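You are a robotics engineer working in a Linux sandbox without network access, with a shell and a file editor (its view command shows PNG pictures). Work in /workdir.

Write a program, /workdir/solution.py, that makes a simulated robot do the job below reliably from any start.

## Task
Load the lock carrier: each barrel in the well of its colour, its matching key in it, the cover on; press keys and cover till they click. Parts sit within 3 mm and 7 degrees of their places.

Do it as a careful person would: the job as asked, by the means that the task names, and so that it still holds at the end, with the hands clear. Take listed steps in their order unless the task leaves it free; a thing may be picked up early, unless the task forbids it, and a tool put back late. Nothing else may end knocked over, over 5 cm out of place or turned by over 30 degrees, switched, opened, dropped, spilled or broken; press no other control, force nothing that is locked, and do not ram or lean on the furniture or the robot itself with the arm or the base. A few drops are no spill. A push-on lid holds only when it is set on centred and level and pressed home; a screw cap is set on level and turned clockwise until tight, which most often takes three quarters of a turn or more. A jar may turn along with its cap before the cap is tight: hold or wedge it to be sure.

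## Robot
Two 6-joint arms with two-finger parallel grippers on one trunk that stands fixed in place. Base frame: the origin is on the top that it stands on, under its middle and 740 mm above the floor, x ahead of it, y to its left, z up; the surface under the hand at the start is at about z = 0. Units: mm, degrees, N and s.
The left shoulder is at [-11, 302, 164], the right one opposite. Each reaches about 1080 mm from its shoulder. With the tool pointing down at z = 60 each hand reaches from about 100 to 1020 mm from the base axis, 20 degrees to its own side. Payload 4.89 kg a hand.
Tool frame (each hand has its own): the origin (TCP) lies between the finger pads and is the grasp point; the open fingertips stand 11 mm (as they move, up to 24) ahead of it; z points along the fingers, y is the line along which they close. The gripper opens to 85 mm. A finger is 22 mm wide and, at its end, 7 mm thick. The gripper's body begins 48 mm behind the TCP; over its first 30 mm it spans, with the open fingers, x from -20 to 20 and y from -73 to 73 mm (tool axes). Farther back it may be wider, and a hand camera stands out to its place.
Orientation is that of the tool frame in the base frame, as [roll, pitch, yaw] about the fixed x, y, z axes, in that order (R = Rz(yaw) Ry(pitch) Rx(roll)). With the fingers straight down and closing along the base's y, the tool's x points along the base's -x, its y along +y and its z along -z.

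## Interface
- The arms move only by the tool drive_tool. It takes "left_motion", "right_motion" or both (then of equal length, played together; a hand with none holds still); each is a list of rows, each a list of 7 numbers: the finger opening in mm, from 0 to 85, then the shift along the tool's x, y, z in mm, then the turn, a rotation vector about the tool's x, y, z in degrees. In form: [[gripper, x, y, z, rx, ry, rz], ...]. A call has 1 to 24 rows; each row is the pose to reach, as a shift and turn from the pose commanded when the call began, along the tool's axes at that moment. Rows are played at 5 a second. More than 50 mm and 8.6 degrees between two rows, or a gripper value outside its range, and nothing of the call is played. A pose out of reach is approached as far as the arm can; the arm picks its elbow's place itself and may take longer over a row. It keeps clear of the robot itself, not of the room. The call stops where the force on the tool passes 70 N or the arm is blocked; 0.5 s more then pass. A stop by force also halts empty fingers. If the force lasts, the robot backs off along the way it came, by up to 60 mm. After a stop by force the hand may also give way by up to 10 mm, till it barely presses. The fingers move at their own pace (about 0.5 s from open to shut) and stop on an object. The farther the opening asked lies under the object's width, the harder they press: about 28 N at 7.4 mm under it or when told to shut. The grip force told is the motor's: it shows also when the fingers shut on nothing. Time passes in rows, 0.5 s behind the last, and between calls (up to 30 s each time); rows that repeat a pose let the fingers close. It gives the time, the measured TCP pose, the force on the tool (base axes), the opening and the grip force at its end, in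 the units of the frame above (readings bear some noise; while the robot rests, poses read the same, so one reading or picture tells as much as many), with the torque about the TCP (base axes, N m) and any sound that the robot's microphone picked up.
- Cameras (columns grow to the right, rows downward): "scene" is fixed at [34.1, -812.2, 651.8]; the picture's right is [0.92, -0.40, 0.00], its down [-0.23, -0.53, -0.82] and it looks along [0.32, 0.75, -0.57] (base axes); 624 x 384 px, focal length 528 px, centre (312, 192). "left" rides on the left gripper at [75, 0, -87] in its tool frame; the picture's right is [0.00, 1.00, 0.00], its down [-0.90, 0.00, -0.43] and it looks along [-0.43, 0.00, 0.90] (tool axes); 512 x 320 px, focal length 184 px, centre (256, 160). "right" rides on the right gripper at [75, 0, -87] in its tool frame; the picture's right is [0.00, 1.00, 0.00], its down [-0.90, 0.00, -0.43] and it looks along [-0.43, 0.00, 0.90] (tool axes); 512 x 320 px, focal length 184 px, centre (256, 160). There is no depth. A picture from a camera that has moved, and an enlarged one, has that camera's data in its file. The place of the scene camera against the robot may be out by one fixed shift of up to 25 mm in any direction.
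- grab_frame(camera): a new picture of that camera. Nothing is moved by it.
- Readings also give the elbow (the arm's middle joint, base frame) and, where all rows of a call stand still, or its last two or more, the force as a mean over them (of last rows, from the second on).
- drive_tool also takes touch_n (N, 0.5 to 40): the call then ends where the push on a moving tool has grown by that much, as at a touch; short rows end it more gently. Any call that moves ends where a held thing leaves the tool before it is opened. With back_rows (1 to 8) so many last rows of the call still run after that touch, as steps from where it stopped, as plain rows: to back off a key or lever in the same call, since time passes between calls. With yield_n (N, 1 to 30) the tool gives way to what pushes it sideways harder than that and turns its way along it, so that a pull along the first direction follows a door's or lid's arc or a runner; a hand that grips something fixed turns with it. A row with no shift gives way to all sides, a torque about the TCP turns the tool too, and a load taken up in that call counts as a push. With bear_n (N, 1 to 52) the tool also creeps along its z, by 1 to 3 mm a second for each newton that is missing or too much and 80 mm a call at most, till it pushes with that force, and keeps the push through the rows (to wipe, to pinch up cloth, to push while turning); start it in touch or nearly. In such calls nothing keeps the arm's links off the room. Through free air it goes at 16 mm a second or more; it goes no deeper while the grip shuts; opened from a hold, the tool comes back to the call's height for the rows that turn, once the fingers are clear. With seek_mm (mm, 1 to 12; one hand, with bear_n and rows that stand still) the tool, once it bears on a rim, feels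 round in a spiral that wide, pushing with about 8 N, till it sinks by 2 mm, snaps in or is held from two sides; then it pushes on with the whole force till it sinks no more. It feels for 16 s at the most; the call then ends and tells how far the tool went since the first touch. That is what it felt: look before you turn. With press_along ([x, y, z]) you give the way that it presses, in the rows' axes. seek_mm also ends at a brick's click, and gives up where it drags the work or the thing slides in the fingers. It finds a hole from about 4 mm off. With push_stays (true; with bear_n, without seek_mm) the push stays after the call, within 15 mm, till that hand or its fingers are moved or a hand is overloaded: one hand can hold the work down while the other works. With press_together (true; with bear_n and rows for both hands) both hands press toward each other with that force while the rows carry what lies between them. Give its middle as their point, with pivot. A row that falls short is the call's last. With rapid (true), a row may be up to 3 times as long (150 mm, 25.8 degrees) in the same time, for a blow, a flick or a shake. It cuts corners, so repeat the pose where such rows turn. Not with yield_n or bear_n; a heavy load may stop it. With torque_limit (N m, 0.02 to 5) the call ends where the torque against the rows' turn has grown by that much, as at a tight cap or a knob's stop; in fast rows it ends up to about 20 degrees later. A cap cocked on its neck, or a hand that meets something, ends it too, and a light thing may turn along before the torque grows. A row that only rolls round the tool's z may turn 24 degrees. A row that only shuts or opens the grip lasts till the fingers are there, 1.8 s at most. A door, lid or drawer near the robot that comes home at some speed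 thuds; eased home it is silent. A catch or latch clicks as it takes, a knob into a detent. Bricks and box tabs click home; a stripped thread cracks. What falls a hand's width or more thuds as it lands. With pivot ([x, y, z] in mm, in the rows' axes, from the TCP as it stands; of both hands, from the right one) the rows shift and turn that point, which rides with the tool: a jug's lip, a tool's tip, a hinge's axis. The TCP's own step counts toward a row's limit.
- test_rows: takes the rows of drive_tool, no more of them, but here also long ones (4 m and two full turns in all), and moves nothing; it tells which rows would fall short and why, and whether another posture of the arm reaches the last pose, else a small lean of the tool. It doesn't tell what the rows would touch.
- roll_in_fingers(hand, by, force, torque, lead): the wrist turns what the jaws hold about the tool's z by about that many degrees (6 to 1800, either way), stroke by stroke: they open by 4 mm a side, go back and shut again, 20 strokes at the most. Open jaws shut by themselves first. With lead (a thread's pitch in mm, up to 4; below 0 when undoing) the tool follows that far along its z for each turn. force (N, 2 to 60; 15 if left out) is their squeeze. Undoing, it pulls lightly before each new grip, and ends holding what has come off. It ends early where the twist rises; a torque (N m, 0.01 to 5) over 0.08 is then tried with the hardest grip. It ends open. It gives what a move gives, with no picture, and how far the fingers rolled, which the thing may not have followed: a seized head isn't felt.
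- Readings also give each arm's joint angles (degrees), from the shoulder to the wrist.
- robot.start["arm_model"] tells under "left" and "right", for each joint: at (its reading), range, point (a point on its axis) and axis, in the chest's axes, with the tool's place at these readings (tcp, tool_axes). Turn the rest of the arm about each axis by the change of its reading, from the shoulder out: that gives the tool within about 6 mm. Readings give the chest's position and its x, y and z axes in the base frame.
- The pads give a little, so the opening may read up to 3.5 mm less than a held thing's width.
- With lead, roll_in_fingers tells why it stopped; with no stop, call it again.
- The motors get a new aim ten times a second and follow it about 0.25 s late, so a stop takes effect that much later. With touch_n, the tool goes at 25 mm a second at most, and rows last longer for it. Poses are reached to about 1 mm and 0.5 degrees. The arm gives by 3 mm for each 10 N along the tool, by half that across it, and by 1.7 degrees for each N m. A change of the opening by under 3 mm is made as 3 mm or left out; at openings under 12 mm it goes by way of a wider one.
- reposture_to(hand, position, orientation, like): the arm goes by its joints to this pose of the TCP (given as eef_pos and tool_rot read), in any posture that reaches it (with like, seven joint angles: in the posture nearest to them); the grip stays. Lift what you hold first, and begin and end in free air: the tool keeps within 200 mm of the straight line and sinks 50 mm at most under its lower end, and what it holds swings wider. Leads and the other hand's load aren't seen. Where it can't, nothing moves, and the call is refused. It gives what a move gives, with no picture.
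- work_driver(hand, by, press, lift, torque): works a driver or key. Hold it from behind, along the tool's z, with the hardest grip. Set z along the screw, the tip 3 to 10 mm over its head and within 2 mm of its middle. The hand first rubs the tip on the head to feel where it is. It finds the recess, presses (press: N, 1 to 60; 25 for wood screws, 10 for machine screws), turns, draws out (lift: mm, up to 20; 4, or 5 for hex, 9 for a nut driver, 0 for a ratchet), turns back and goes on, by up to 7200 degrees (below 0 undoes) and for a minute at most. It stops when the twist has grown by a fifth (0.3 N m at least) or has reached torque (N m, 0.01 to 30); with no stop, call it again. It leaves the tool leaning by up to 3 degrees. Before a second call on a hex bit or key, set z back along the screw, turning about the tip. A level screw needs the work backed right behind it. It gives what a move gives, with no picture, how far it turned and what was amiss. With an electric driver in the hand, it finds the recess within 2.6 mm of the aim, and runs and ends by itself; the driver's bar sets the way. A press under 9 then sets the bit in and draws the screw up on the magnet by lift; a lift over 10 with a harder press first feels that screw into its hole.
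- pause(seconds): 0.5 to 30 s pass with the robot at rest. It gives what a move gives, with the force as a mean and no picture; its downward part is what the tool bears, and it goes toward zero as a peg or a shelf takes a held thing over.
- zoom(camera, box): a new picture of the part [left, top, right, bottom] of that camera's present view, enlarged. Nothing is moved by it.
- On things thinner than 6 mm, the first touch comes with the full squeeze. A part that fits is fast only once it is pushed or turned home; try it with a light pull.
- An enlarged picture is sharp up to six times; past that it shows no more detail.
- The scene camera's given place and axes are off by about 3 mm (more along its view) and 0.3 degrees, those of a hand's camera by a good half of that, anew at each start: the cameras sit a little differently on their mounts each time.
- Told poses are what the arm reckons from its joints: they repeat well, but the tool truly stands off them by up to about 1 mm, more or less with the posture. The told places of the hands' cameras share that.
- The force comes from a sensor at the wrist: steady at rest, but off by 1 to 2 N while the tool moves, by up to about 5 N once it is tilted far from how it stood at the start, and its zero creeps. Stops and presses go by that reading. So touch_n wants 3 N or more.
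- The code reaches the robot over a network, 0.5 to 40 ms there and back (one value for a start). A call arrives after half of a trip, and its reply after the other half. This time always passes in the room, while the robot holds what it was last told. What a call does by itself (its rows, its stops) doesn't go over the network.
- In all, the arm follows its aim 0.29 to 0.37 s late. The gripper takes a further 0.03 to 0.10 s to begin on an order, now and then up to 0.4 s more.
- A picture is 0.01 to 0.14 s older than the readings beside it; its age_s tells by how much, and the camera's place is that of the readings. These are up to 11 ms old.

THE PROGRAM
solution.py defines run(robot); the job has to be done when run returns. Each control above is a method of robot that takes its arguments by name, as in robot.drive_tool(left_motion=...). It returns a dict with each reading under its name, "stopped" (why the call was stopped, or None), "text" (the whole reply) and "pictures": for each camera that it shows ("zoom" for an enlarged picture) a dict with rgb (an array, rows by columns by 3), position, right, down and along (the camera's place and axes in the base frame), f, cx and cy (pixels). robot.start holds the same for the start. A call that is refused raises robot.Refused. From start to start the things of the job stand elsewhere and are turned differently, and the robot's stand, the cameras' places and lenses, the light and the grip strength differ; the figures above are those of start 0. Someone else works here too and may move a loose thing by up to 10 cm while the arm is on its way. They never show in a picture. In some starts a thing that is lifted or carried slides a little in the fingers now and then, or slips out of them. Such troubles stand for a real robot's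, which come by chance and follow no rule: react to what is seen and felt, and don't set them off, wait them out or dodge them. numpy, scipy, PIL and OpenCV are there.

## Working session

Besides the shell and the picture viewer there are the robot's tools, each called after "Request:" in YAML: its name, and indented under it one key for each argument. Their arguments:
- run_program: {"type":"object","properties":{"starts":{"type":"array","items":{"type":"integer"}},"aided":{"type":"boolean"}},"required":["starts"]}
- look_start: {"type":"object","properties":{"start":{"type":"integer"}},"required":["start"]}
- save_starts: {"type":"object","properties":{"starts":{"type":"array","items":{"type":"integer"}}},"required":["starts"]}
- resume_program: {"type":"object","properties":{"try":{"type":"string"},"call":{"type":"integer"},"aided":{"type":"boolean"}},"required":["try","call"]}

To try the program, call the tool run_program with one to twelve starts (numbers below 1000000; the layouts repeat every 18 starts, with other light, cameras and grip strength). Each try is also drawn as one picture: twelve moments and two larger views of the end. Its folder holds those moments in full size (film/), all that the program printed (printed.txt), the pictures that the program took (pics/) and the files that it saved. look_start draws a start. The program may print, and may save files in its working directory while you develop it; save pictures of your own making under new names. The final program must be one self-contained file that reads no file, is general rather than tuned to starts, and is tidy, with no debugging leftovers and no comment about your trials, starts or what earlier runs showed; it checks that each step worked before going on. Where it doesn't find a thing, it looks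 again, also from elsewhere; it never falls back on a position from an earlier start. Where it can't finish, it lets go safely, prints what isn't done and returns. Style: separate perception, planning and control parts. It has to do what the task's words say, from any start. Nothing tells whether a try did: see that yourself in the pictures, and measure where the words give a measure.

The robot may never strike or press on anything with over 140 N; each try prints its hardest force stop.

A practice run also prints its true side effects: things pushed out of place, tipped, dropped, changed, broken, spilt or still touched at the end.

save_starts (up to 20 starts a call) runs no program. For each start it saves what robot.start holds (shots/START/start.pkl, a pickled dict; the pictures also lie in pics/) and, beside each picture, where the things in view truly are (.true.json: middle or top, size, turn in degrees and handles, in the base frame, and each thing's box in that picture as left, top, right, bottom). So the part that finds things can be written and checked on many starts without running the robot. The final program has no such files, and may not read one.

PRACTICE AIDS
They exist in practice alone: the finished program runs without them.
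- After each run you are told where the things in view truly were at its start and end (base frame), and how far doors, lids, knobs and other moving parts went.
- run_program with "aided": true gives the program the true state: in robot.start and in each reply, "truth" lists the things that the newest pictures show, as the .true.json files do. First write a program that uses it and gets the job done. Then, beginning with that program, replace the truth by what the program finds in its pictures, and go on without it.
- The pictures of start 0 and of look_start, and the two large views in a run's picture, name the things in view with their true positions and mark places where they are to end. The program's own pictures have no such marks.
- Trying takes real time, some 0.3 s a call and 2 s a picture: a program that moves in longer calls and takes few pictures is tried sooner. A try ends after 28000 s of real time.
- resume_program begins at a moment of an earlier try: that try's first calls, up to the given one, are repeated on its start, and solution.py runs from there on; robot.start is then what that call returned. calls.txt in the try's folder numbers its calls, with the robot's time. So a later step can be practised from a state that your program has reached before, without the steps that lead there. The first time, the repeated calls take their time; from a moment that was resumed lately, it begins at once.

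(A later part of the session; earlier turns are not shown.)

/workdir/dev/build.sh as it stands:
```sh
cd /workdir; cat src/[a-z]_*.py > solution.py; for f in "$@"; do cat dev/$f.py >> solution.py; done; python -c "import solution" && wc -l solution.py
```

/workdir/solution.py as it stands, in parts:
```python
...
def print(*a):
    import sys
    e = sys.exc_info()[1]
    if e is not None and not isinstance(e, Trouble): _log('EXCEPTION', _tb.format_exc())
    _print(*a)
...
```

Request:
run_program:
  starts: [312,313,314,315,316,317,318,319,320,321,322,323]
  aided: false

```text
start 312: the program ran to its end; ended at 792 s after 470 calls; force stops 0; side effects: none; picture: runs/036_start312/film.png
truly, at the start (base frame, mm): lock carrier middle [258.0, -127.0, 17.0], turned -170.0 degrees; blue lock barrel middle [437.0, 94.0, 30.0], turned -130.0 degrees; green lock barrel middle [395.0, 138.0, 30.0], turned 113.0 degrees; yellow lock barrel middle [283.0, 84.0, 30.0], turned -164.0 degrees; purple lock barrel middle [381.0, -7.0, 21.0], turned -145.0 degrees; red door key middle [349.0, -321.0, 32.0], turned -90.0 degrees; blue door key middle [293.0, -321.0, 32.0], turned -90.0 degrees; green door key middle [237.0, -365.0, 32.0], turned -90.0 degrees; yellow door key middle [349.0, -365.0, 32.0], turned -90.0 degrees; purple door key middle [237.0, -321.0, 32.0], turned -90.0 degrees; white door key middle [293.0, -365.0, 32.0], turned -90.0 degrees; clear carrier cover middle [264.0, 226.0, 37.0], turned 16.0 degrees; lock carrier leaflet middle [613.0, -68.0, 133.0], turned -90.0 degrees; staple strip middle [840.0, -21.0, 148.0], turned 90.0 degrees; staple strip middle [840.0, -1.0, 148.0], turned 90.0 degrees; binding comb middle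 [809.0, -200.0, 150.0], turned 90.0 degrees
truly, at the end (base frame, mm): lock carrier middle [258.0, -127.0, 17.0], turned -170.0 degrees; red lock barrel middle [346.0, -112.0, 37.0], turned -171.0 degrees; blue lock barrel middle [311.0, -118.0, 37.0], turned -171.0 degrees; green lock barrel middle [275.0, -124.0, 37.0], turned -171.0 degrees; yellow lock barrel middle [240.0, -130.0, 37.0], turned -169.0 degrees; purple lock barrel middle [205.0, -136.0, 37.0], turned -173.0 degrees; white lock barrel middle [169.0, -142.0, 37.0], turned -170.0 degrees; red door key middle [347.0, -120.0, 59.0], turned 10.0 degrees; blue door key middle [312.0, -126.0, 59.0], turned 10.0 degrees; green door key middle [277.0, -132.0, 59.0], turned 9.0 degrees; yellow door key middle [241.0, -137.0, 59.0], turned -171.0 degrees; purple door key middle [206.0, -144.0, 59.0], turned -171.0 degrees; white door key middle [170.0, -150.0, 59.0], turned -170.0 degrees; clear carrier cover middle [258.0, -127.0, 63.0], turned 10.0 degrees
green key: the left arm finds no way
green key: the left arm finds no way
The carrier is loaded.
calls 470 cpu 252

start 313: the program ran to its end; ended at 974 s after 509 calls; force stops 0; side effects: none; picture: runs/036_start313/film.png
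truly, at the start (base frame, mm): lock carrier middle [289.0, -143.0, 17.0], turned 169.0 degrees; red lock barrel middle [200.0, 58.0, 30.0], turned 128.0 degrees; blue lock barrel middle [459.0, 27.0, 7.0], turned 71.0 degrees; green lock barrel middle [270.0, 94.0, 30.0], turned -117.0 degrees; yellow lock barrel middle [364.0, -8.0, 21.0], turned 8.0 degrees; purple lock barrel middle [410.0, 99.0, 30.0], turned -1.0 degrees; white lock barrel middle [276.0, 15.0, 7.0], turned 7.0 degrees; red door key middle [383.0, -279.0, 32.0], turned -68.0 degrees; blue door key middle [331.0, -300.0, 32.0], turned -68.0 degrees; green door key middle [295.0, -361.0, 32.0], turned -68.0 degrees; yellow door key middle [399.0, -320.0, 32.0], turned -68.0 degrees; purple door key middle [279.0, -320.0, 32.0], turned -68.0 degrees; white door key middle [347.0, -341.0, 32.0], turned -68.0 degrees; clear carrier cover middle [328.0, 196.0, 37.0], turned -12.0 degrees; lock carrier leaflet middle [588.0, -170.0, 133.0], turned -91.0 degrees; key board middle [339.0, -320.0, 15.0], turned -68.0 degrees
truly, at the end (base frame, mm): lock carrier middle [289.0, -143.0, 17.0], turned 169.0 degrees; red lock barrel middle [378.0, -161.0, 37.0], turned 170.0 degrees; blue lock barrel middle [342.0, -153.0, 37.0], turned 168.0 degrees; green lock barrel middle [307.0, -147.0, 37.0], turned 168.0 degrees; yellow lock barrel middle [271.0, -140.0, 37.0], turned 168.0 degrees; purple lock barrel middle [236.0, -132.0, 37.0], turned 170.0 degrees; white lock barrel middle [201.0, -125.0, 37.0], turned 168.0 degrees; red door key middle [376.0, -169.0, 59.0], turned -11.0 degrees; blue door key middle [341.0, -161.0, 59.0], turned -11.0 degrees; green door key middle [306.0, -154.0, 59.0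], turned -12.0 degrees; yellow door key middle [270.0, -147.0, 59.0], turned -12.0 degrees; purple door key middle [235.0, -140.0, 59.0], turned -12.0 degrees; white door key middle [200.0, -133.0, 59.0], turned -12.0 degrees; clear carrier cover middle [289.0, -143.0, 63.0], turned -12.0 degrees
truly, parts that move: heavy stapler lever turns from 0 (shut) to 72 (open) degrees: -0 at the start, -0 to -0 on the way, -0 at the end
blue barrel: the left arm stopped in row 10 (left hand): the held thing left the tool; the commanded pose is now the measured one
The carrier is loaded.
calls 509 cpu 381

start 314: the program ran to its end; ended at 1096 s after 582 calls; force stops 0; side effects: none; picture: runs/036_start314/film.png
truly, at the start (base frame, mm): lock carrier middle [268.0, -16.0, 17.0], turned 26.0 degrees; red lock barrel middle [219.0, 273.0, 30.0], turned 116.0 degrees; blue lock barrel middle [280.0, 123.0, 21.0], turned 137.0 degrees; green lock barrel middle [264.0, 222.0, 30.0], turned 81.0 degrees; purple lock barrel middle [148.0, 133.0, 21.0], turned -142.0 degrees; white lock barrel middle [377.0, 172.0, 30.0], turned 94.0 degrees; red door key middle [332.0, -168.0, 32.0], turned -81.0 degrees; blue door key middle [277.0, -177.0, 32.0], turned -81.0 degrees; green door key middle [229.0, -229.0, 32.0], turned -81.0 degrees; yellow door key middle [339.0, -211.0, 32.0], turned -81.0 degrees; purple door key middle [222.0, -186.0, 32.0], turned -81.0 degrees; white door key middle [284.0, -220.0, 32.0], turned -81.0 degrees; clear carrier cover middle [384.0, 321.0, 37.0], turned -178.0 degrees; heavy stapler lever middle [761.0, 200.0, 370.0], turned to -0.0 degrees (shut 0.0, open 72.0); comb binder closing lever middle [870.0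, -341.0, 259.0], turned to -0.0 degrees (shut 0.0, open 60.0); comb binder lever middle [770.0, -530.0, 382.0], turned to -0.0 degrees (shut 0.0, open 72.0)
truly, at the end (base frame, mm): lock carrier middle [268.0, -15.0, 17.0], turned 26.0 degrees; red lock barrel middle [187.0, -55.0, 37.0], turned 26.0 degrees; blue lock barrel middle [219.0, -39.0, 37.0], turned 27.0 degrees; green lock barrel middle [252.0, -23.0, 37.0], turned 28.0 degrees; yellow lock barrel middle [284.0, -7.0, 37.0], turned 27.0 degrees; purple lock barrel middle [316.0, 9.0, 37.0], turned 26.0 degrees; white lock barrel middle [348.0, 24.0, 37.0], turned 27.0 degrees; red door key middle [183.0, -48.0, 59.0], turned 26.0 degrees; blue door key middle [216.0, -32.0, 59.0], turned 26.0 degrees; green door key middle [248.0, -16.0, 59.0], turned 26.0 degrees; yellow door key middle [280.0, 0.0, 59.0], turned 26.0 degrees; purple door key middle [313.0, 16.0, 59.0], turned 27.0 degrees; white door key middle [345.0, 31.0, 59.0], turned 26.0 degrees; clear carrier cover middle [268.0, -15.0, 63.0], turned 26.0 degrees
truly, parts that move: heavy stapler lever turns from 0 (shut) to 72 (open) degrees: -0 at the start, -0 to -0 on the way, -0 at the end; comb binder closing lever turns from 0 (shut) to 60 (open) degrees: -0 at the start, -0 to -0 on the way, -0 at the end; comb binder lever turns from 0 (shut) to 72 (open) degrees: -0 at the start, -0 to -0 on the way, -0 at the end; seal press lever turns from 0 (shut) to 72 (open) degrees: -0 at the start, -0 to -0 on the way, -0 at the end
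red barrel: the right arm stopped in row 4 (right hand): the held thing left the tool; the commanded pose is now the measured one
cover: it met something on the way down
The carrier is loaded.
calls 582 cpu 438

start 315: the program ran to its end; ended at 830 s after 483 calls; force stops 0; side effects: none; picture: runs/036_start315/film.png
truly, at the start (base frame, mm): lock carrier middle [233.0, -114.0, 17.0], turned 11.0 degrees; red lock barrel middle [180.0, 31.0, 7.0], turned -68.0 degrees; blue lock barrel middle [319.0, 142.0, 30.0], turned -179.0 degrees; green lock barrel middle [401.0, -7.0, 21.0], turned -166.0 degrees; yellow lock barrel middle [279.0, 26.0, 7.0], turned -28.0 degrees; purple lock barrel middle [278.0, 105.0, 30.0], turned 161.0 degrees; white lock barrel middle [404.0, 154.0, 30.0], turned -149.0 degrees; red door key middle [350.0, -316.0, 32.0], turned -120.0 degrees; blue door key middle [302.0, -288.0, 32.0], turned -120.0 degrees; green door key middle [231.0, -298.0, 32.0], turned -120.0 degrees; yellow door key middle [328.0, -354.0, 32.0], turned -120.0 degrees; purple door key middle [253.0, -260.0, 32.0], turned -120.0 degrees; white door key middle [280.0, -326.0, 32.0], turned -120.0 degrees; clear carrier cover middle [309.0, 234.0, 37.0], turned -9.0 degrees; lock carrier leaflet middle [583.0, -152.0, 133.0], turned -90.0 degrees; barrel board middle [322.0, 150.0, 5.0], turned -86.0 degrees
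truly, at the end (base frame, mm): lock carrier middle [233.0, -114.0, 17.0], turned 11.0 degrees; red lock barrel middle [145.0, -130.0, 37.0], turned 10.0 degrees; blue lock barrel middle [180.0, -124.0, 37.0], turned 10.0 degrees; green lock barrel middle [216.0, -118.0, 37.0], turned 11.0 degrees; yellow lock barrel middle [251.0, -111.0, 37.0], turned 10.0 degrees; purple lock barrel middle [287.0, -104.0, 37.0], turned 11.0 degrees; white lock barrel middle [322.0, -97.0, 37.0], turned 10.0 degrees; red door key middle [144.0, -122.0, 59.0], turned -169.0 degrees; blue door key middle [179.0, -116.0, 59.0], turned -169.0 degrees; green door key middle [214.0, -110.0, 59.0], turned -169.0 degrees; yellow door key middle [250.0, -103.0, 59.0], turned -170.0 degrees; purple door key middle [285.0, -97.0, 59.0], turned -170.0 degrees; white door key middle [320.0, -89.0, 59.0], turned -169.0 degrees; clear carrier cover middle [233.0, -114.0, 63.0], turned 11.0 degrees
The carrier is loaded.
calls 483 cpu 271

start 316: the program ran to its end; ended at 644 s after 400 calls; force stops 0; side effects: none; picture: runs/036_start316/film.png
truly, at the start (base frame, mm): lock carrier middle [281.0, -145.0, 17.0], turned -159.0 degrees; red lock barrel middle [355.0, 80.0, 30.0], turned -94.0 degrees; blue lock barrel middle [404.0, -16.0, 21.0], turned 60.0 degrees; green lock barrel middle [256.0, 68.0, 30.0], turned 175.0 degrees; yellow lock barrel middle [426.0, 106.0, 30.0], turned 144.0 degrees; purple lock barrel middle [381.0, 160.0, 30.0], turned -43.0 degrees; white lock barrel middle [193.0, 106.0, 30.0], turned -55.0 degrees; red door key middle [308.0, -297.0, 32.0], turned -84.0 degrees; blue door key middle [253.0, -303.0, 32.0], turned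 -84.0 degrees; green door key middle [202.0, -353.0, 32.0], turned -84.0 degrees; yellow door key middle [313.0, -341.0, 32.0], turned -84.0 degrees; purple door key middle [197.0, -309.0, 32.0], turned -84.0 degrees; white door key middle [257.0, -347.0, 32.0], turned -84.0 degrees; clear carrier cover middle [277.0, 208.0, 56.0], turned 20.0 degrees; lock carrier leaflet middle [588.0, -63.0, 133.0], turned -90.0 degrees; barrel board middle [297.0, 153.0, 5.0], turned -70.0 degrees
truly, at the end (base frame, mm): lock carrier middle [281.0, -145.0, 17.0], turned -159.0 degrees; red lock barrel middle [366.0, -111.0, 37.0], turned -158.0 degrees; blue lock barrel middle [332.0, -124.0, 37.0], turned -159.0 degrees; green lock barrel middle [298.0, -138.0, 37.0], turned -159.0 degrees; yellow lock barrel middle [264.0, -151.0, 37.0], turned -158.0 degrees; purple lock barrel middle [231.0, -164.0, 37.0], turned -159.0 degrees; white lock barrel middle [198.0, -177.0, 37.0], turned -158.0 degrees; red door key middle [369.0, -119.0, 60.0], turned -159.0 degrees; blue door key middle [335.0, -132.0, 59.0], turned -159.0 degrees; green door key middle [301.0, -146.0, 59.0], turned -159.0 degrees; yellow door key middle [267.0, -159.0, 59.0], turned -159.0 degrees; purple door key middle [234.0, -171.0, 59.0], turned -159.0 degrees; white door key middle [201.0, -184.0, 59.0], turned -159.0 degrees; clear carrier cover middle [281.0, -145.0, 63.0], turned 21.0 degrees
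The carrier is loaded.
calls 400 cpu 195

start 317: the program ran to its end; ended at 790 s after 462 calls; force stops 0; side effects: none; picture: runs/036_start317/film.png
truly, at the start (base frame, mm): lock carrier middle [272.0, -95.0, 17.0], turned -29.0 degrees; red lock barrel middle [198.0, 158.0, 30.0], turned -159.0 degrees; blue lock barrel middle [282.0, 37.0, 21.0], turned -118.0 degrees; green lock barrel middle [154.0, 172.0, 30.0], turned -81.0 degrees; yellow lock barrel middle [363.0, 42.0, 21.0], turned -85.0 degrees; purple lock barrel middle [185.0, 110.0, 30.0], turned -98.0 degrees; white lock barrel middle [369.0, 206.0, 30.0], turned -38.0 degrees; red door key middle [321.0, -263.0, 32.0], turned -79.0 degrees; blue door key middle [266.0, -273.0, 32.0], turned -79.0 degrees; green door key middle [219.0, -327.0, 32.0], turned -79.0 degrees; yellow door key middle [329.0, -306.0, 32.0], turned -79.0 degrees; purple door key middle [211.0, -284.0, 32.0], turned -79.0 degrees; white door key middle [274.0, -316.0, 32.0], turned -79.0 degrees; clear carrier cover middle [168.0, 276.0, 37.0], turned -176.0 degrees; lock carrier leaflet middle [557.0, -91.0, 133.0], turned -87.0 degrees; staple strip middle [790.0, 29.0, 148.0], turned 90.0 degrees
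truly, at the end (base frame, mm): lock carrier middle [272.0, -95.0, 17.0], turned -29.0 degrees; red lock barrel middle [193.0, -52.0, 37.0], turned -30.0 degrees; blue lock barrel middle [225.0, -69.0, 37.0], turned -29.0 degrees; green lock barrel middle [257.0, -86.0, 37.0], turned -29.0 degrees; yellow lock barrel middle [288.0, -104.0, 37.0], turned -28.0 degrees; purple lock barrel middle [319.0, -121.0, 37.0], turned -30.0 degrees; white lock barrel middle [351.0, -139.0, 37.0], turned -29.0 degrees; red door key middle [197.0, -45.0, 59.0], turned -29.0 degrees; blue door key middle [229.0, -62.0, 59.0], turned -29.0 degrees; green door key middle [261.0, -80.0, 59.0], turned -29.0 degrees; yellow door key middle [292.0, -97.0, 59.0], turned -29.0 degrees; purple door key middle [323.0, -114.0, 59.0], turned -29.0 degrees; white door key middle [355.0, -132.0, 59.0], turned -29.0 degrees; clear carrier cover middle [272.0, -95.0, 63.0], turned 151.0 degrees
The carrier is loaded.
calls 462 cpu 276

start 318: the program ran to its end; ended at 681 s after 437 calls; force stops 0; side effects: none; picture: runs/036_start318/film.png
truly, at the start (base frame, mm): lock carrier middle [204.0, -127.0, 17.0], turned -152.0 degrees; red lock barrel middle [252.0, 166.0, 30.0], turned -7.0 degrees; blue lock barrel middle [198.0, 125.0, 30.0], turned 42.0 degrees; green lock barrel middle [422.0, 8.0, 21.0], turned 102.0 degrees; yellow lock barrel middle [412.0, 140.0, 30.0], turned 60.0 degrees; purple lock barrel middle [394.0, 79.0, 30.0], turned 17.0 degrees; white lock barrel middle [342.0, 17.0, 21.0], turned 91.0 degrees; red door key middle [339.0, -289.0, 32.0], turned -95.0 degrees; blue door key middle [283.0, -284.0, 32.0], turned -95.0 degrees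; green door key middle [223.0, -323.0, 32.0], turned -95.0 degrees; yellow door key middle [335.0, -333.0, 32.0], turned -95.0 degrees; purple door key middle [227.0, -279.0, 32.0], turned -95.0 degrees; white door key middle [279.0, -328.0, 32.0], turned -95.0 degrees; clear carrier cover middle [290.0, 242.0, 37.0], turned 178.0 degrees; lock carrier leaflet middle [579.0, -93.0, 133.0], turned -89.0 degrees; key board middle [281.0, -306.0, 15.0], turned -95.0 degrees
truly, at the end (base frame, mm): lock carrier middle [204.0, -127.0, 17.0], turned -152.0 degrees; red lock barrel middle [284.0, -85.0, 37.0], turned -151.0 degrees; blue lock barrel middle [252.0, -102.0, 37.0], turned -153.0 degrees; green lock barrel middle [220.0, -118.0, 37.0], turned -152.0 degrees; yellow lock barrel middle [188.0, -135.0, 37.0], turned -153.0 degrees; purple lock barrel middle [156.0, -152.0, 37.0], turned -151.0 degrees; white lock barrel middle [125.0, -170.0, 37.0], turned -152.0 degrees; red door key middle [288.0, -92.0, 59.0], turned -152.0 degrees; blue door key middle [256.0, -109.0, 59.0], turned -152.0 degrees; green door key middle [224.0, -125.0, 59.0], turned -152.0 degrees; yellow door key middle [192.0, -142.0, 59.0], turned -151.0 degrees; purple door key middle [160.0, -159.0, 59.0], turned -152.0 degrees; white door key middle [129.0, -177.0, 59.0], turned -152.0 degrees; clear carrier cover middle [204.0, -127.0, 63.0], turned 28.0 degrees
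The carrier is loaded.
calls 437 cpu 204

start 319: the program ran to its end; ended at 732 s after 431 calls; force stops 0; side effects: none; picture: runs/036_start319/film.png
truly, at the start (base frame, mm): lock carrier middle [319.0, -83.0, 17.0], turned -8.0 degrees; red lock barrel middle [366.0, 75.0, 30.0], turned -16.0 degrees; blue lock barrel middle [304.0, 75.0, 30.0], turned 98.0 degrees; green lock barrel middle [397.0, 25.0, 21.0], turned 170.0 degrees; yellow lock barrel middle [242.0, 69.0, 30.0], turned 16.0 degrees; purple lock barrel middle [439.0, 123.0, 30.0], turned -116.0 degrees; white lock barrel middle [441.0, 67.0, 30.0], turned -14.0 degrees; red door key middle [365.0, -312.0, 32.0], turned -87.0 degrees; blue door key middle [309.0, -316.0, 32.0], turned -87.0 degrees; green door key middle [255.0, -363.0, 32.0], turned -87.0 degrees; yellow door key middle [367.0, -356.0, 32.0], turned -87.0 degrees; purple door key middle [253.0, -319.0, 32.0], turned -87.0 degrees; white door key middle [311.0, -359.0, 32.0], turned -87.0 degrees; clear carrier cover middle [302.0, 219.0, 37.0], turned -11.0 degrees; lock carrier leaflet middle [590.0, -209.0, 133.0], turned -95.0 degrees; comb binder lever middle [820.0, -630.0, 382.0], turned to -0.0 degrees (shut 0.0, open 72.0)
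truly, at the end (base frame, mm): lock carrier middle [319.0, -83.0, 17.0], turned -8.0 degrees; red lock barrel middle [231.0, -70.0, 37.0], turned -8.0 degrees; blue lock barrel middle [266.0, -76.0, 37.0], turned -9.0 degrees; green lock barrel middle [302.0, -81.0, 37.0], turned -8.0 degrees; yellow lock barrel middle [337.0, -86.0, 37.0], turned -8.0 degrees; purple lock barrel middle [372.0, -92.0, 37.0], turned -8.0 degrees; white lock barrel middle [408.0, -97.0, 37.0], turned -9.0 degrees; red door key middle [232.0, -62.0, 59.0], turned -9.0 degrees; blue door key middle [267.0, -68.0, 59.0], turned -8.0 degrees; green door key middle [303.0, -73.0, 59.0], turned -9.0 degrees; yellow door key middle [338.0, -78.0, 59.0], turned -7.0 degrees; purple door key middle [373.0, -84.0, 59.0], turned -9.0 degrees; white door key middle [409.0, -89.0, 59.0], turned -8.0 degrees; clear carrier cover middle [319.0, -83.0, 63.0], turned -8.0 degrees
truly, parts that move: comb binder lever turns from 0 (shut) to 72 (open) degrees: -0 at the start, -0 to -0 on the way, -0 at the end; heavy stapler lever turns from 0 (shut) to 72 (open) degrees: -0 at the start, -0 to -0 on the way, -0 at the end
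The carrier is loaded.
calls 431 cpu 252

start 320: the program ran to its end; ended at 1049 s after 591 calls; force stops 0; side effects: none; picture: runs/036_start320/film.png
truly, at the start (base frame, mm): lock carrier middle [277.0, -119.0, 17.0], turned -134.0 degrees; red lock barrel middle [436.0, -13.0, 21.0], turned 55.0 degrees; blue lock barrel middle [166.0, 149.0, 7.0], turned -94.0 degrees; green lock barrel middle [242.0, 65.0, 30.0], turned -135.0 degrees; yellow lock barrel middle [345.0, 28.0, 21.0], turned -85.0 degrees; purple lock barrel middle [165.0, 83.0, 7.0], turned -85.0 degrees; white lock barrel middle [424.0, 105.0, 30.0], turned -95.0 degrees; red door key middle [333.0, -340.0, 32.0], turned -102.0 degrees; blue door key middle [279.0, -328.0, 32.0], turned -102.0 degrees; green door key middle [214.0, -359.0, 32.0], turned -102.0 degrees; yellow door key middle [324.0, -383.0, 32.0], turned -102.0 degrees; purple door key middle [224.0, -316.0, 32.0], turned -102.0 degrees; white door key middle [269.0, -371.0, 32.0], turned -102.0 degrees; clear carrier cover middle [339.0, 228.0, 37.0], turned -163.0 degrees; lock carrier leaflet middle [584.0, 14.0, 133.0], turned -90.0 degrees; barrel board middle [320.0, 140.0, 5.0], turned -90.0 degrees
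truly, at the end (base frame, mm): lock carrier middle [277.0, -119.0, 17.0], turned -134.0 degrees; red lock barrel middle [339.0, -53.0, 37.0], turned -135.0 degrees; blue lock barrel middle [314.0, -80.0, 37.0], turned -133.0 degrees; green lock barrel middle [288.0, -106.0, 37.0], turned -134.0 degrees; yellow lock barrel middle [264.0, -132.0, 37.0], turned -133.0 degrees; purple lock barrel middle [239.0, -158.0, 37.0], turned -136.0 degrees; white lock barrel middle [214.0, -184.0, 37.0], turned -133.0 degrees; red door key middle [344.0, -59.0, 59.0], turned -134.0 degrees; blue door key middle [319.0, -85.0, 59.0], turned -133.0 degrees; green door key middle [294.0, -111.0, 59.0], turned -134.0 degrees; yellow door key middle [270.0, -137.0, 59.0], turned -134.0 degrees; purple door key middle [245.0, -163.0, 59.0], turned -134.0 degrees; white door key middle [220.0, -189.0, 59.0], turned -133.0 degrees; clear carrier cover middle [277.0, -119.0, 63.0], turned -133.0 degrees
truly, parts that move: heavy stapler lever turns from 0 (shut) to 72 (open) degrees: -0 at the start, -0 to -0 on the way, -0 at the end
blue barrel: the left arm finds no way
cover: the left arm stopped in row 6 (left hand): the held thing left the tool; the commanded pose is now the measured one
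cover: the left arm stopped in row 6 (left hand): the held thing left the tool; the commanded pose is now the measured one
The carrier is loaded.
calls 591 cpu 412

start 321: the program ran to its end; ended at 966 s after 519 calls; force stops 0; side effects: none; picture: runs/036_start321/film.png
truly, at the start (base frame, mm): lock carrier middle [219.0, -9.0, 17.0], turned -139.0 degrees; red lock barrel middle [171.0, 185.0, 7.0], turned -90.0 degrees; blue lock barrel middle [224.0, 238.0, 30.0], turned 2.0 degrees; green lock barrel middle [436.0, 235.0, 30.0], turned 49.0 degrees; yellow lock barrel middle [347.0, 107.0, 7.0], turned 7.0 degrees; purple lock barrel middle [402.0, 81.0, 21.0], turned -98.0 degrees; white lock barrel middle [329.0, 231.0, 30.0], turned -23.0 degrees; clear carrier cover middle [287.0, 332.0, 37.0], turned 0.0 degrees; heavy stapler lever middle [811.0, 200.0, 370.0], turned to -0.0 degrees (shut 0.0, open 72.0); staple strip middle [830.0, 200.0, 240.0], turned 90.0 degrees; comb binder lever middle [820.0, -530.0, 382.0], turned to -0.0 degrees (shut 0.0, open 72.0); lock carrier leaflet middle [573.0, -101.0, 133.0], turned -89.0 degrees; staple strip middle [840.0, 99.0, 148.0], turned 90.0 degrees; staple strip middle [840.0, 79.0, 148.0], turned 90.0 degrees; comb binder closing lever middle [920.0, -341.0, 259.0], turned to -0.0 degrees (shut 0.0, open 60.0); heavy stapler middle [930.0, 200.0, 190.0], turned 90.0 degrees
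truly, at the end (base frame, mm): lock carrier middle [220.0, -10.0, 17.0], turned -139.0 degrees; red lock barrel middle [288.0, 49.0, 37.0], turned -140.0 degrees; blue lock barrel middle [261.0, 25.0, 37.0], turned -138.0 degrees; green lock barrel middle [234.0, 2.0, 37.0], turned -139.0 degrees; yellow lock barrel middle [206.0, -21.0, 37.0], turned -139.0 degrees; purple lock barrel middle [179.0, -45.0, 37.0], turned -139.0 degrees; white lock barrel middle [152.0, -69.0, 37.0], turned -139.0 degrees; blue door key middle [266.0, 19.0, 59.0], turned -140.0 degrees; green door key middle [239.0, -4.0, 59.0], turned -139.0 degrees; yellow door key middle [212.0, -27.0, 59.0], turned -139.0 degrees; purple door key middle [184.0, -51.0, 59.0], turned -140.0 degrees; white door key middle [157.0, -75.0, 59.0], turned -139.0 degrees; clear carrier cover middle [220.0, -10.0, 63.0], turned -140.0 degrees
truly, parts that move: heavy stapler lever turns from 0 (shut) to 72 (open) degrees: -0 at the start, -0 to -0 on the way, -0 at the end; comb binder lever turns from 0 (shut) to 72 (open) degrees: -0 at the start, -0 to -0 on the way, -0 at the end; comb binder closing lever turns from 0 (shut) to 60 (open) degrees: -0 at the start, -0 to -0 on the way, -0 at the end
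The carrier is loaded.
calls 519 cpu 343

start 322: the program ran to its end; ended at 829 s after 476 calls; force stops 0; side effects: none; picture: runs/036_start322/film.png
truly, at the start (base frame, mm): lock carrier middle [246.0, -102.0, 17.0], turned 136.0 degrees; red lock barrel middle [294.0, 110.0, 30.0], turned -100.0 degrees; blue lock barrel middle [386.0, 17.0, 7.0], turned -40.0 degrees; green lock barrel middle [394.0, 82.0, 30.0], turned -63.0 degrees; yellow lock barrel middle [272.0, 153.0, 30.0], turned 87.0 degrees; purple lock barrel middle [174.0, 142.0, 7.0], turned -90.0 degrees; white lock barrel middle [221.0, 75.0, 30.0], turned -147.0 degrees; red door key middle [333.0, -291.0, 32.0], turned -64.0 degrees; blue door key middle [282.0, -315.0, 32.0], turned -64.0 degrees; green door key middle [251.0, -379.0, 32.0], turned -64.0 degrees; yellow door key middle [352.0, -331.0, 32.0], turned -64.0 degrees; purple door key middle [232.0, -340.0, 32.0], turned -64.0 degrees; white door key middle [301.0, -355.0, 32.0], turned -64.0 degrees; clear carrier cover middle [304.0, 216.0, 37.0], turned 6.0 degrees; lock carrier leaflet middle [576.0, -196.0, 133.0], turned -90.0 degrees; key board middle [292.0, -335.0, 15.0], turned -64.0 degrees
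truly, at the end (base frame, mm): lock carrier middle [245.0, -101.0, 17.0], turned 137.0 degrees; red lock barrel middle [311.0, -163.0, 37.0], turned 138.0 degrees; blue lock barrel middle [284.0, -138.0, 37.0], turned 136.0 degrees; green lock barrel middle [258.0, -113.0, 37.0], turned 137.0 degrees; yellow lock barrel middle [232.0, -88.0, 37.0], turned 136.0 degrees; purple lock barrel middle [207.0, -64.0, 37.0], turned 137.0 degrees; white lock barrel middle [180.0, -39.0, 37.0], turned 137.0 degrees; red door key middle [306.0, -169.0, 59.0], turned -44.0 degrees; blue door key middle [279.0, -143.0, 59.0], turned -44.0 degrees; green door key middle [252.0, -119.0, 59.0], turned -44.0 degrees; yellow door key middle [226.0, -94.0, 59.0], turned -44.0 degrees; purple door key middle [201.0, -70.0, 59.0], turned -43.0 degrees; white door key middle [175.0, -45.0, 59.0], turned -44.0 degrees; clear carrier cover middle [245.0, -101.0, 63.0], turned -43.0 degrees
purple barrel: the left arm finds no way
The carrier is loaded.
calls 476 cpu 273

start 323: the program ran to its end; ended at 776 s after 458 calls; force stops 0; side effects: none; picture: runs/036_start323/film.png
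truly, at the start (base frame, mm): lock carrier middle [247.0, -103.0, 17.0], turned 5.0 degrees; red lock barrel middle [244.0, 146.0, 30.0], turned -8.0 degrees; blue lock barrel middle [435.0, 80.0, 30.0], turned -57.0 degrees; green lock barrel middle [327.0, -5.0, 21.0], turned -110.0 degrees; yellow lock barrel middle [159.0, 182.0, 7.0], turned -51.0 degrees; purple lock barrel middle [231.0, 18.0, 7.0], turned 20.0 degrees; white lock barrel middle [362.0, 62.0, 30.0], turned -150.0 degrees; red door key middle [362.0, -324.0, 32.0], turned -103.0 degrees; blue door key middle [307.0, -312.0, 32.0], turned -103.0 degrees; green door key middle [243.0, -343.0, 32.0], turned -103.0 degrees; yellow door key middle [352.0, -367.0, 32.0], turned -103.0 degrees; purple door key middle [253.0, -300.0, 32.0], turned -103.0 degrees; white door key middle [298.0, -355.0, 32.0], turned -103.0 degrees; clear carrier cover middle [407.0, 212.0, 37.0], turned 175.0 degrees; heavy stapler lever middle [811.0, 100.0, 370.0], turned to -0.0 degrees (shut 0.0, open 72.0); lock carrier leaflet middle [561.0, -214.0, 133.0], turned -100.0 degrees
truly, at the end (base frame, mm): lock carrier middle [247.0, -103.0, 17.0], turned 5.0 degrees; red lock barrel middle [158.0, -112.0, 37.0], turned 5.0 degrees; blue lock barrel middle [193.0, -108.0, 37.0], turned 4.0 degrees; green lock barrel middle [229.0, -105.0, 37.0], turned 5.0 degrees; yellow lock barrel middle [265.0, -102.0, 37.0], turned 5.0 degrees; purple lock barrel middle [301.0, -99.0, 37.0], turned 6.0 degrees; white lock barrel middle [336.0, -95.0, 37.0], turned 6.0 degrees; red door key middle [157.0, -104.0, 59.0], turned -175.0 degrees; blue door key middle [193.0, -100.0, 59.0], turned -175.0 degrees; green door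 key middle [229.0, -97.0, 59.0], turned -175.0 degrees; yellow door key middle [265.0, -94.0, 59.0], turned -175.0 degrees; purple door key middle [300.0, -91.0, 59.0], turned -175.0 degrees; white door key middle [335.0, -87.0, 59.0], turned -175.0 degrees; clear carrier cover middle [247.0, -103.0, 63.0], turned 5.0 degrees
truly, parts that move: heavy stapler lever turns from 0 (shut) to 72 (open) degrees: -0 at the start, -0 to -0 on the way, -0 at the end
The carrier is loaded.
calls 458 cpu 245
```

```bash
cd /workdir; for d in runs/036_*; do echo $d snaps $(grep -c "heard snap" $d/log.txt) other: $(grep heard $d/log.txt | grep -v snap | cut -d']' -f2 | tr -s ' ' | sort | uniq -c | tr '\n' ';') seeks $(grep -c seek_mm $d/log.txt) gone $(grep -c GONE $d/log.txt) exc $(grep -c EXCEPTION $d/log.txt) leant $(grep -c LEANT $d/log.txt); done; sed -n '/plan cover/,$p' runs/036_start314/log.txt | cut -c1-140 | head -60
```

```text
runs/036_start312 snaps 7 other: seeks 1 gone 0 exc 0 leant 0
runs/036_start313 snaps 7 other: 1 heard thud, thud; seeks 3 gone 0 exc 0 leant 0
runs/036_start314 snaps 7 other: seeks 0 gone 0 exc 0 leant 0
runs/036_start315 snaps 7 other: seeks 2 gone 0 exc 0 leant 0
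runs/036_start316 snaps 7 other: seeks 0 gone 0 exc 0 leant 0
runs/036_start317 snaps 7 other: seeks 0 gone 0 exc 0 leant 0
runs/036_start318 snaps 7 other: seeks 0 gone 0 exc 0 leant 0
runs/036_start319 snaps 7 other: seeks 2 gone 0 exc 0 leant 0
runs/036_start320 snaps 7 other: seeks 0 gone 0 exc 0 leant 0
runs/036_start321 snaps 7 other: seeks 3 gone 0 exc 0 leant 0
runs/036_start322 snaps 7 other: seeks 4 gone 0 exc 0 leant 0
runs/036_start323 snaps 7 other: seeks 2 gone 0 exc 0 leant 0
[521 t986] plan cover left cost 14.3 w 70 home True tilt-in-thing 15 goal [268.0, -16.0, 16.0] tool lean 15 cpu 1.1
[528 t1000]   place cover 0.62 [382.7, 320.6, 37.0] yaw -178 lean 90 seat -
[528 t1000] plan cover left cost 10.2 w 70 home True tilt-in-thing 15 goal [268.0, -16.0, 16.0] tool lean 15 cpu 1.1
[532 t1010]   feel False off [-0.1, -0.3, -0.1] rot [-0.1, 0.3, 0.1] f [2.6, 0.1, 3.7] w 85.2 clicks 0
[533 t1012]   grip 0 w 70.1 moved [-0.0, -0.0, 0.1] f [2.4, 0.1, 3.9]
[539 t1023]   held cover 0.78  [0.3, -0.3, 0.1, 0.1, 0.0, -0.0]
[540 t1023]   carrier [267.3, -15.0, 17.0] yaw 26 lean 0 [0.0, 0.8, -0.1]
[540 t1023]   onward left cost 0.6 w 70 home True tilt-in-thing 15 goal [267.0, -15.0, 16.0] tool lean 15
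[542 t1026]   feel True off [1.5, 0.3, 39.8] rot [-0.0, 0.0, 0.2] f [1.0, -0.4, 0.1] w 70.1 clicks 0
[543 t1028] TROUBLE it met something on the way down
[546 t1036]   feel True off [-0.1, -0.6, 106.5] rot [0.0, 0.0, 0.0] f [1.0, 0.5, 0.5] w 70.1 clicks 0
[547 t1038]   grip 77 w 77.3 moved [0.0, 0.0, 0.0] f [1.0, 0.2, 2.1]
[549 t1041] plan cover left cost 1.6 w 14 home True tilt-in-thing 0 goal [267.0, -15.0, 16.0] tool lean 0 cpu 1.1
[553 t1046]   place cover 0.54 [272.0, 234.6, 55.5] yaw 29 lean 0 seat -
[554 t1046]   place cover 0.50 [272.4, 233.6, 55.4] yaw 31 lean 0 seat -
[554 t1046] plan cover left cost -0.2 w 14 home True tilt-in-thing 0 goal [267.0, -15.0, 16.0] tool lean 0 cpu 1.1
[558 t1060]   feel False off [-0.1, 0.1, 0.4] rot [-0.1, -0.0, 0.1] f [0.4, -0.1, 2.1] w 28.1 clicks 0
[559 t1062]   grip 0 w 13.9 moved [-0.0, 0.1, 0.1] f [0.2, 0.6, 6.2]
[564 t1068]   held cover 0.59  [0.2, -0.6, -0.1, 0.0, -0.3, 0.3]
[565 t1068]   onward left cost 0.3 w 14 home True tilt-in-thing 0 goal [268.0, -15.0, 16.0] tool lean 0
[568 t1076]   feel False off [0.3, 0.7, 0.0] rot [-0.1, 0.1, 0.1] f [0.5, 0.1, 0.8] w 13.9 clicks 0
[569 t1076]   held cover 0.55  [0.3, -0.4, -0.2, -0.0, -0.2, 0.8]
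[570 t1076]   onward left cost 0.1 w 14 home True tilt-in-thing 0 goal [268.0, -15.0, 16.0] tool lean 0
[572 t1080]   feel True off [0.2, 0.3, 7.5] rot [-0.2, -0.3, 0.0] f [0.9, -0.3, 1.0] w 13.9 clicks 0
[573 t1082]   press 14 {} moved [0.4, -0.4, -0.4] f [-0.2, 1.0, 12.2] clicks 0
[574 t1084]   heard snap
[574 t1084]   press 24 {} moved [0.0, 0.2, -1.3] f [-2.7, 4.2, 22.7] clicks 1
[575 t1086]   press 2 {} moved [-0.1, 0.2, -0.8] f [1.5, -1.0, -0.7] clicks 1
[576 t1087]   grip 21 w 21.1 moved [-0.0, 0.1, -0.5] f [1.4, -0.6, 2.6]
[579 t1090]   place cover 0.79 [267.8, -15.0, 62.9] yaw 26 lean 0 seat [0.1, -0.0, 0.4, 0.1, 0.0, 0.3]
```

```bash
cd /workdir; sed -n '/plan cover/,$p' runs/036_start320/log.txt | grep -v "weak\|visited" | cut -c1-130 | head -36
```

```text
[465 t821] plan cover left cost 12.0 w 70 home False tilt-in-thing 75 goal [330.0, 180.0, 9.0] tool lean 75 cpu 6.5
[469 t832]   place cover 0.69 [339.3, 228.1, 37.0] yaw -163 lean 90 seat -
[469 t832] plan cover left cost 10.2 w 70 home False tilt-in-thing 75 goal [330.0, 180.0, 9.0] tool lean 75 cpu 6.3
[473 t844]   feel False off [0.7, 0.3, -0.4] rot [-0.1, -0.1, -0.3] f [-0.4, -0.9, 0.9] w 84.4 clicks 6
[474 t846]   grip 0 w 70.0 moved [0.3, 0.4, -0.1] f [-0.1, -1.1, 0.0]
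[475 t847]   STOPPED stopped in row 6 (left hand): the held thing left the tool; the commanded pose is now the measured one
[475 t847] TROUBLE the left arm stopped in row 6 (left hand): the held thing left the tool; the commanded pose is now the measured
[480 t851]   place cover 0.80 [338.2, 227.6, 37.0] yaw -163 lean 90 seat -
[481 t851] plan cover left cost 12.1 w 70 home False tilt-in-thing 75 goal [330.0, 180.0, 9.0] tool lean 75 cpu 6.4
[485 t862]   place cover 0.68 [338.2, 227.5, 37.0] yaw -163 lean 90 seat -
[485 t862] plan cover left cost 10.2 w 70 home False tilt-in-thing 75 goal [330.0, 180.0, 9.0] tool lean 75 cpu 6.4
[489 t874]   feel False off [0.2, -0.6, 0.1] rot [0.1, 0.1, 0.2] f [0.0, -0.8, 0.6] w 85.3 clicks 6
[490 t876]   grip 0 w 70.0 moved [0.1, -0.2, 0.2] f [-0.8, 0.0, 1.2]
[495 t884]   held cover 0.77  [0.1, 0.0, 0.2, 0.0, 0.1, -0.1]
[495 t884]   onward left cost 6.6 w 70 home False tilt-in-thing 75 goal [330.0, 150.0, 9.0] tool lean 75
[498 t888]   held cover 0.66  [-0.0, 0.2, 0.4, -0.0, 0.2, -0.1]
[498 t888]   onward left cost 6.3 w 70 home False tilt-in-thing 75 goal [330.0, 150.0, 9.0] tool lean 75
[500 t892]   feel False off [-0.1, 0.2, 0.2] rot [-0.3, -0.3, -0.1] f [-0.1, -0.8, -1.8] w 70.0 clicks 6
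[501 t892]   held cover 0.68  [-0.0, 0.3, 0.5, -0.0, 0.3, -0.1]
[501 t892]   onward left cost 6.2 w 70 home False tilt-in-thing 75 goal [330.0, 150.0, 9.0] tool lean 75
[503 t896]   feel True off [0.2, 0.0, 8.1] rot [0.3, 0.2, -0.4] f [0.2, -0.4, -1.9] w 70.0 clicks 6
[504 t898]   grip 77 w 77.1 moved [0.0, 0.0, 0.1] f [0.4, -0.4, 0.2]
[506 t901] plan cover left cost 1.8 w 14 home True tilt-in-thing 0 goal [277.0, -118.0, 16.0] tool lean 0 cpu 1.1
[511 t908]   place cover 0.48 [328.3, 152.3, 55.5] yaw 32 lean 0 seat -
[512 t908]   place cover 0.53 [328.4, 152.6, 55.5] yaw -148 lean 0 seat -
[512 t908] plan cover left cost -0.2 w 14 home True tilt-in-thing 0 goal [277.0, -118.0, 16.0] tool lean 0 cpu 1.1
[516 t921]   feel False off [0.3, 0.0, -0.5] rot [-0.2, -0.0, 0.1] f [0.1, -0.2, 0.5] w 28.0 clicks 6
[517 t923]   grip 0 w 14.0 moved [-0.0, 0.1, -0.3] f [-0.1, -0.1, 0.4]
[518 t924]   STOPPED stopped in row 6 (left hand): the held thing left the tool; the commanded pose is now the measured one
[518 t924] TROUBLE the left arm stopped in row 6 (left hand): the held thing left the tool; the commanded pose is now the measured
[523 t927]   place cover 0.46 [329.8, 152.2, 55.5] yaw 32 lean 0 seat -
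[530 t940]   place cover 0.57 [328.7, 151.9, 55.5] yaw -149 lean 0 seat -
[540 t957]   place cover 0.58 [328.6, 151.9, 55.5] yaw -149 lean 0 seat -
[553 t986]   place cover 0.59 [329.8, 152.1, 55.5] yaw -148 lean 0 seat -
[555 t986]   place cover 0.59 [328.3, 151.1, 55.5] yaw 32 lean 0 seat -
[560 t999] plan cover left cost 2.0 w 14 home True tilt-in-thing 0 goal [277.0, -118.0, 16.0] tool lean 0 cpu 1.0
```

```bash
cd /workdir && sh dev/build.sh && wc -l solution.py && grep -n -i -E "hook|pickle|open\(|debug|truth|start [0-9]|trial|run [0-9]" solution.py | head -20; python -c "import ast;ast.parse(open('/workdir/solution.py').read());print('ok')"; grep -n "^import\|^from" solution.py; grep -n "print(" solution.py
```

```text
2346 solution.py
2346 solution.py
716:        def residuals(trial):
717:            return np.r_[trace.residuals(pivot @ nudge(trial - 100) @ rest), (trial - 100) / spread]
732:    def misses(trial):
733:        return [trace.misses(carrier @ nudge(trial[6:]), trace.view.told @ nudge(trial[:6])) for trace in traces]
735:    def residuals(trial):
737:        return np.concatenate([miss * weight for miss, weight in zip(misses(trial), weights)] + [trial / likely])
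1107:    trials = [improve(view, CARRIER, None, pose @ spin(Z, turn), (4, 4, 0, 0, 0, 3), count=2000)
1109:    if not trials:
1111:    return follow_carrier(view, trials[paint_score(view, CARRIER, None, np.array(trials)).argmax()], wells, others)
ok
7:import contextlib
8:import functools
9:import itertools
10:from collections import namedtuple
12:import cv2
13:import numpy as np
14:from scipy import ndimage
15:from scipy.optimize import least_squares
16:from scipy.spatial import ConvexHull
17:from scipy.spatial.transform import Rotation
2305:                print(f"{thing.name}: {mishap}")
2332:            print("Not done:", ", ".join(left))
2334:            print("Pressed home, but no click was heard:", ", ".join(silent))
2336:            print("The carrier is loaded.")
2344:        print(f"Giving up: {mishap}")
```

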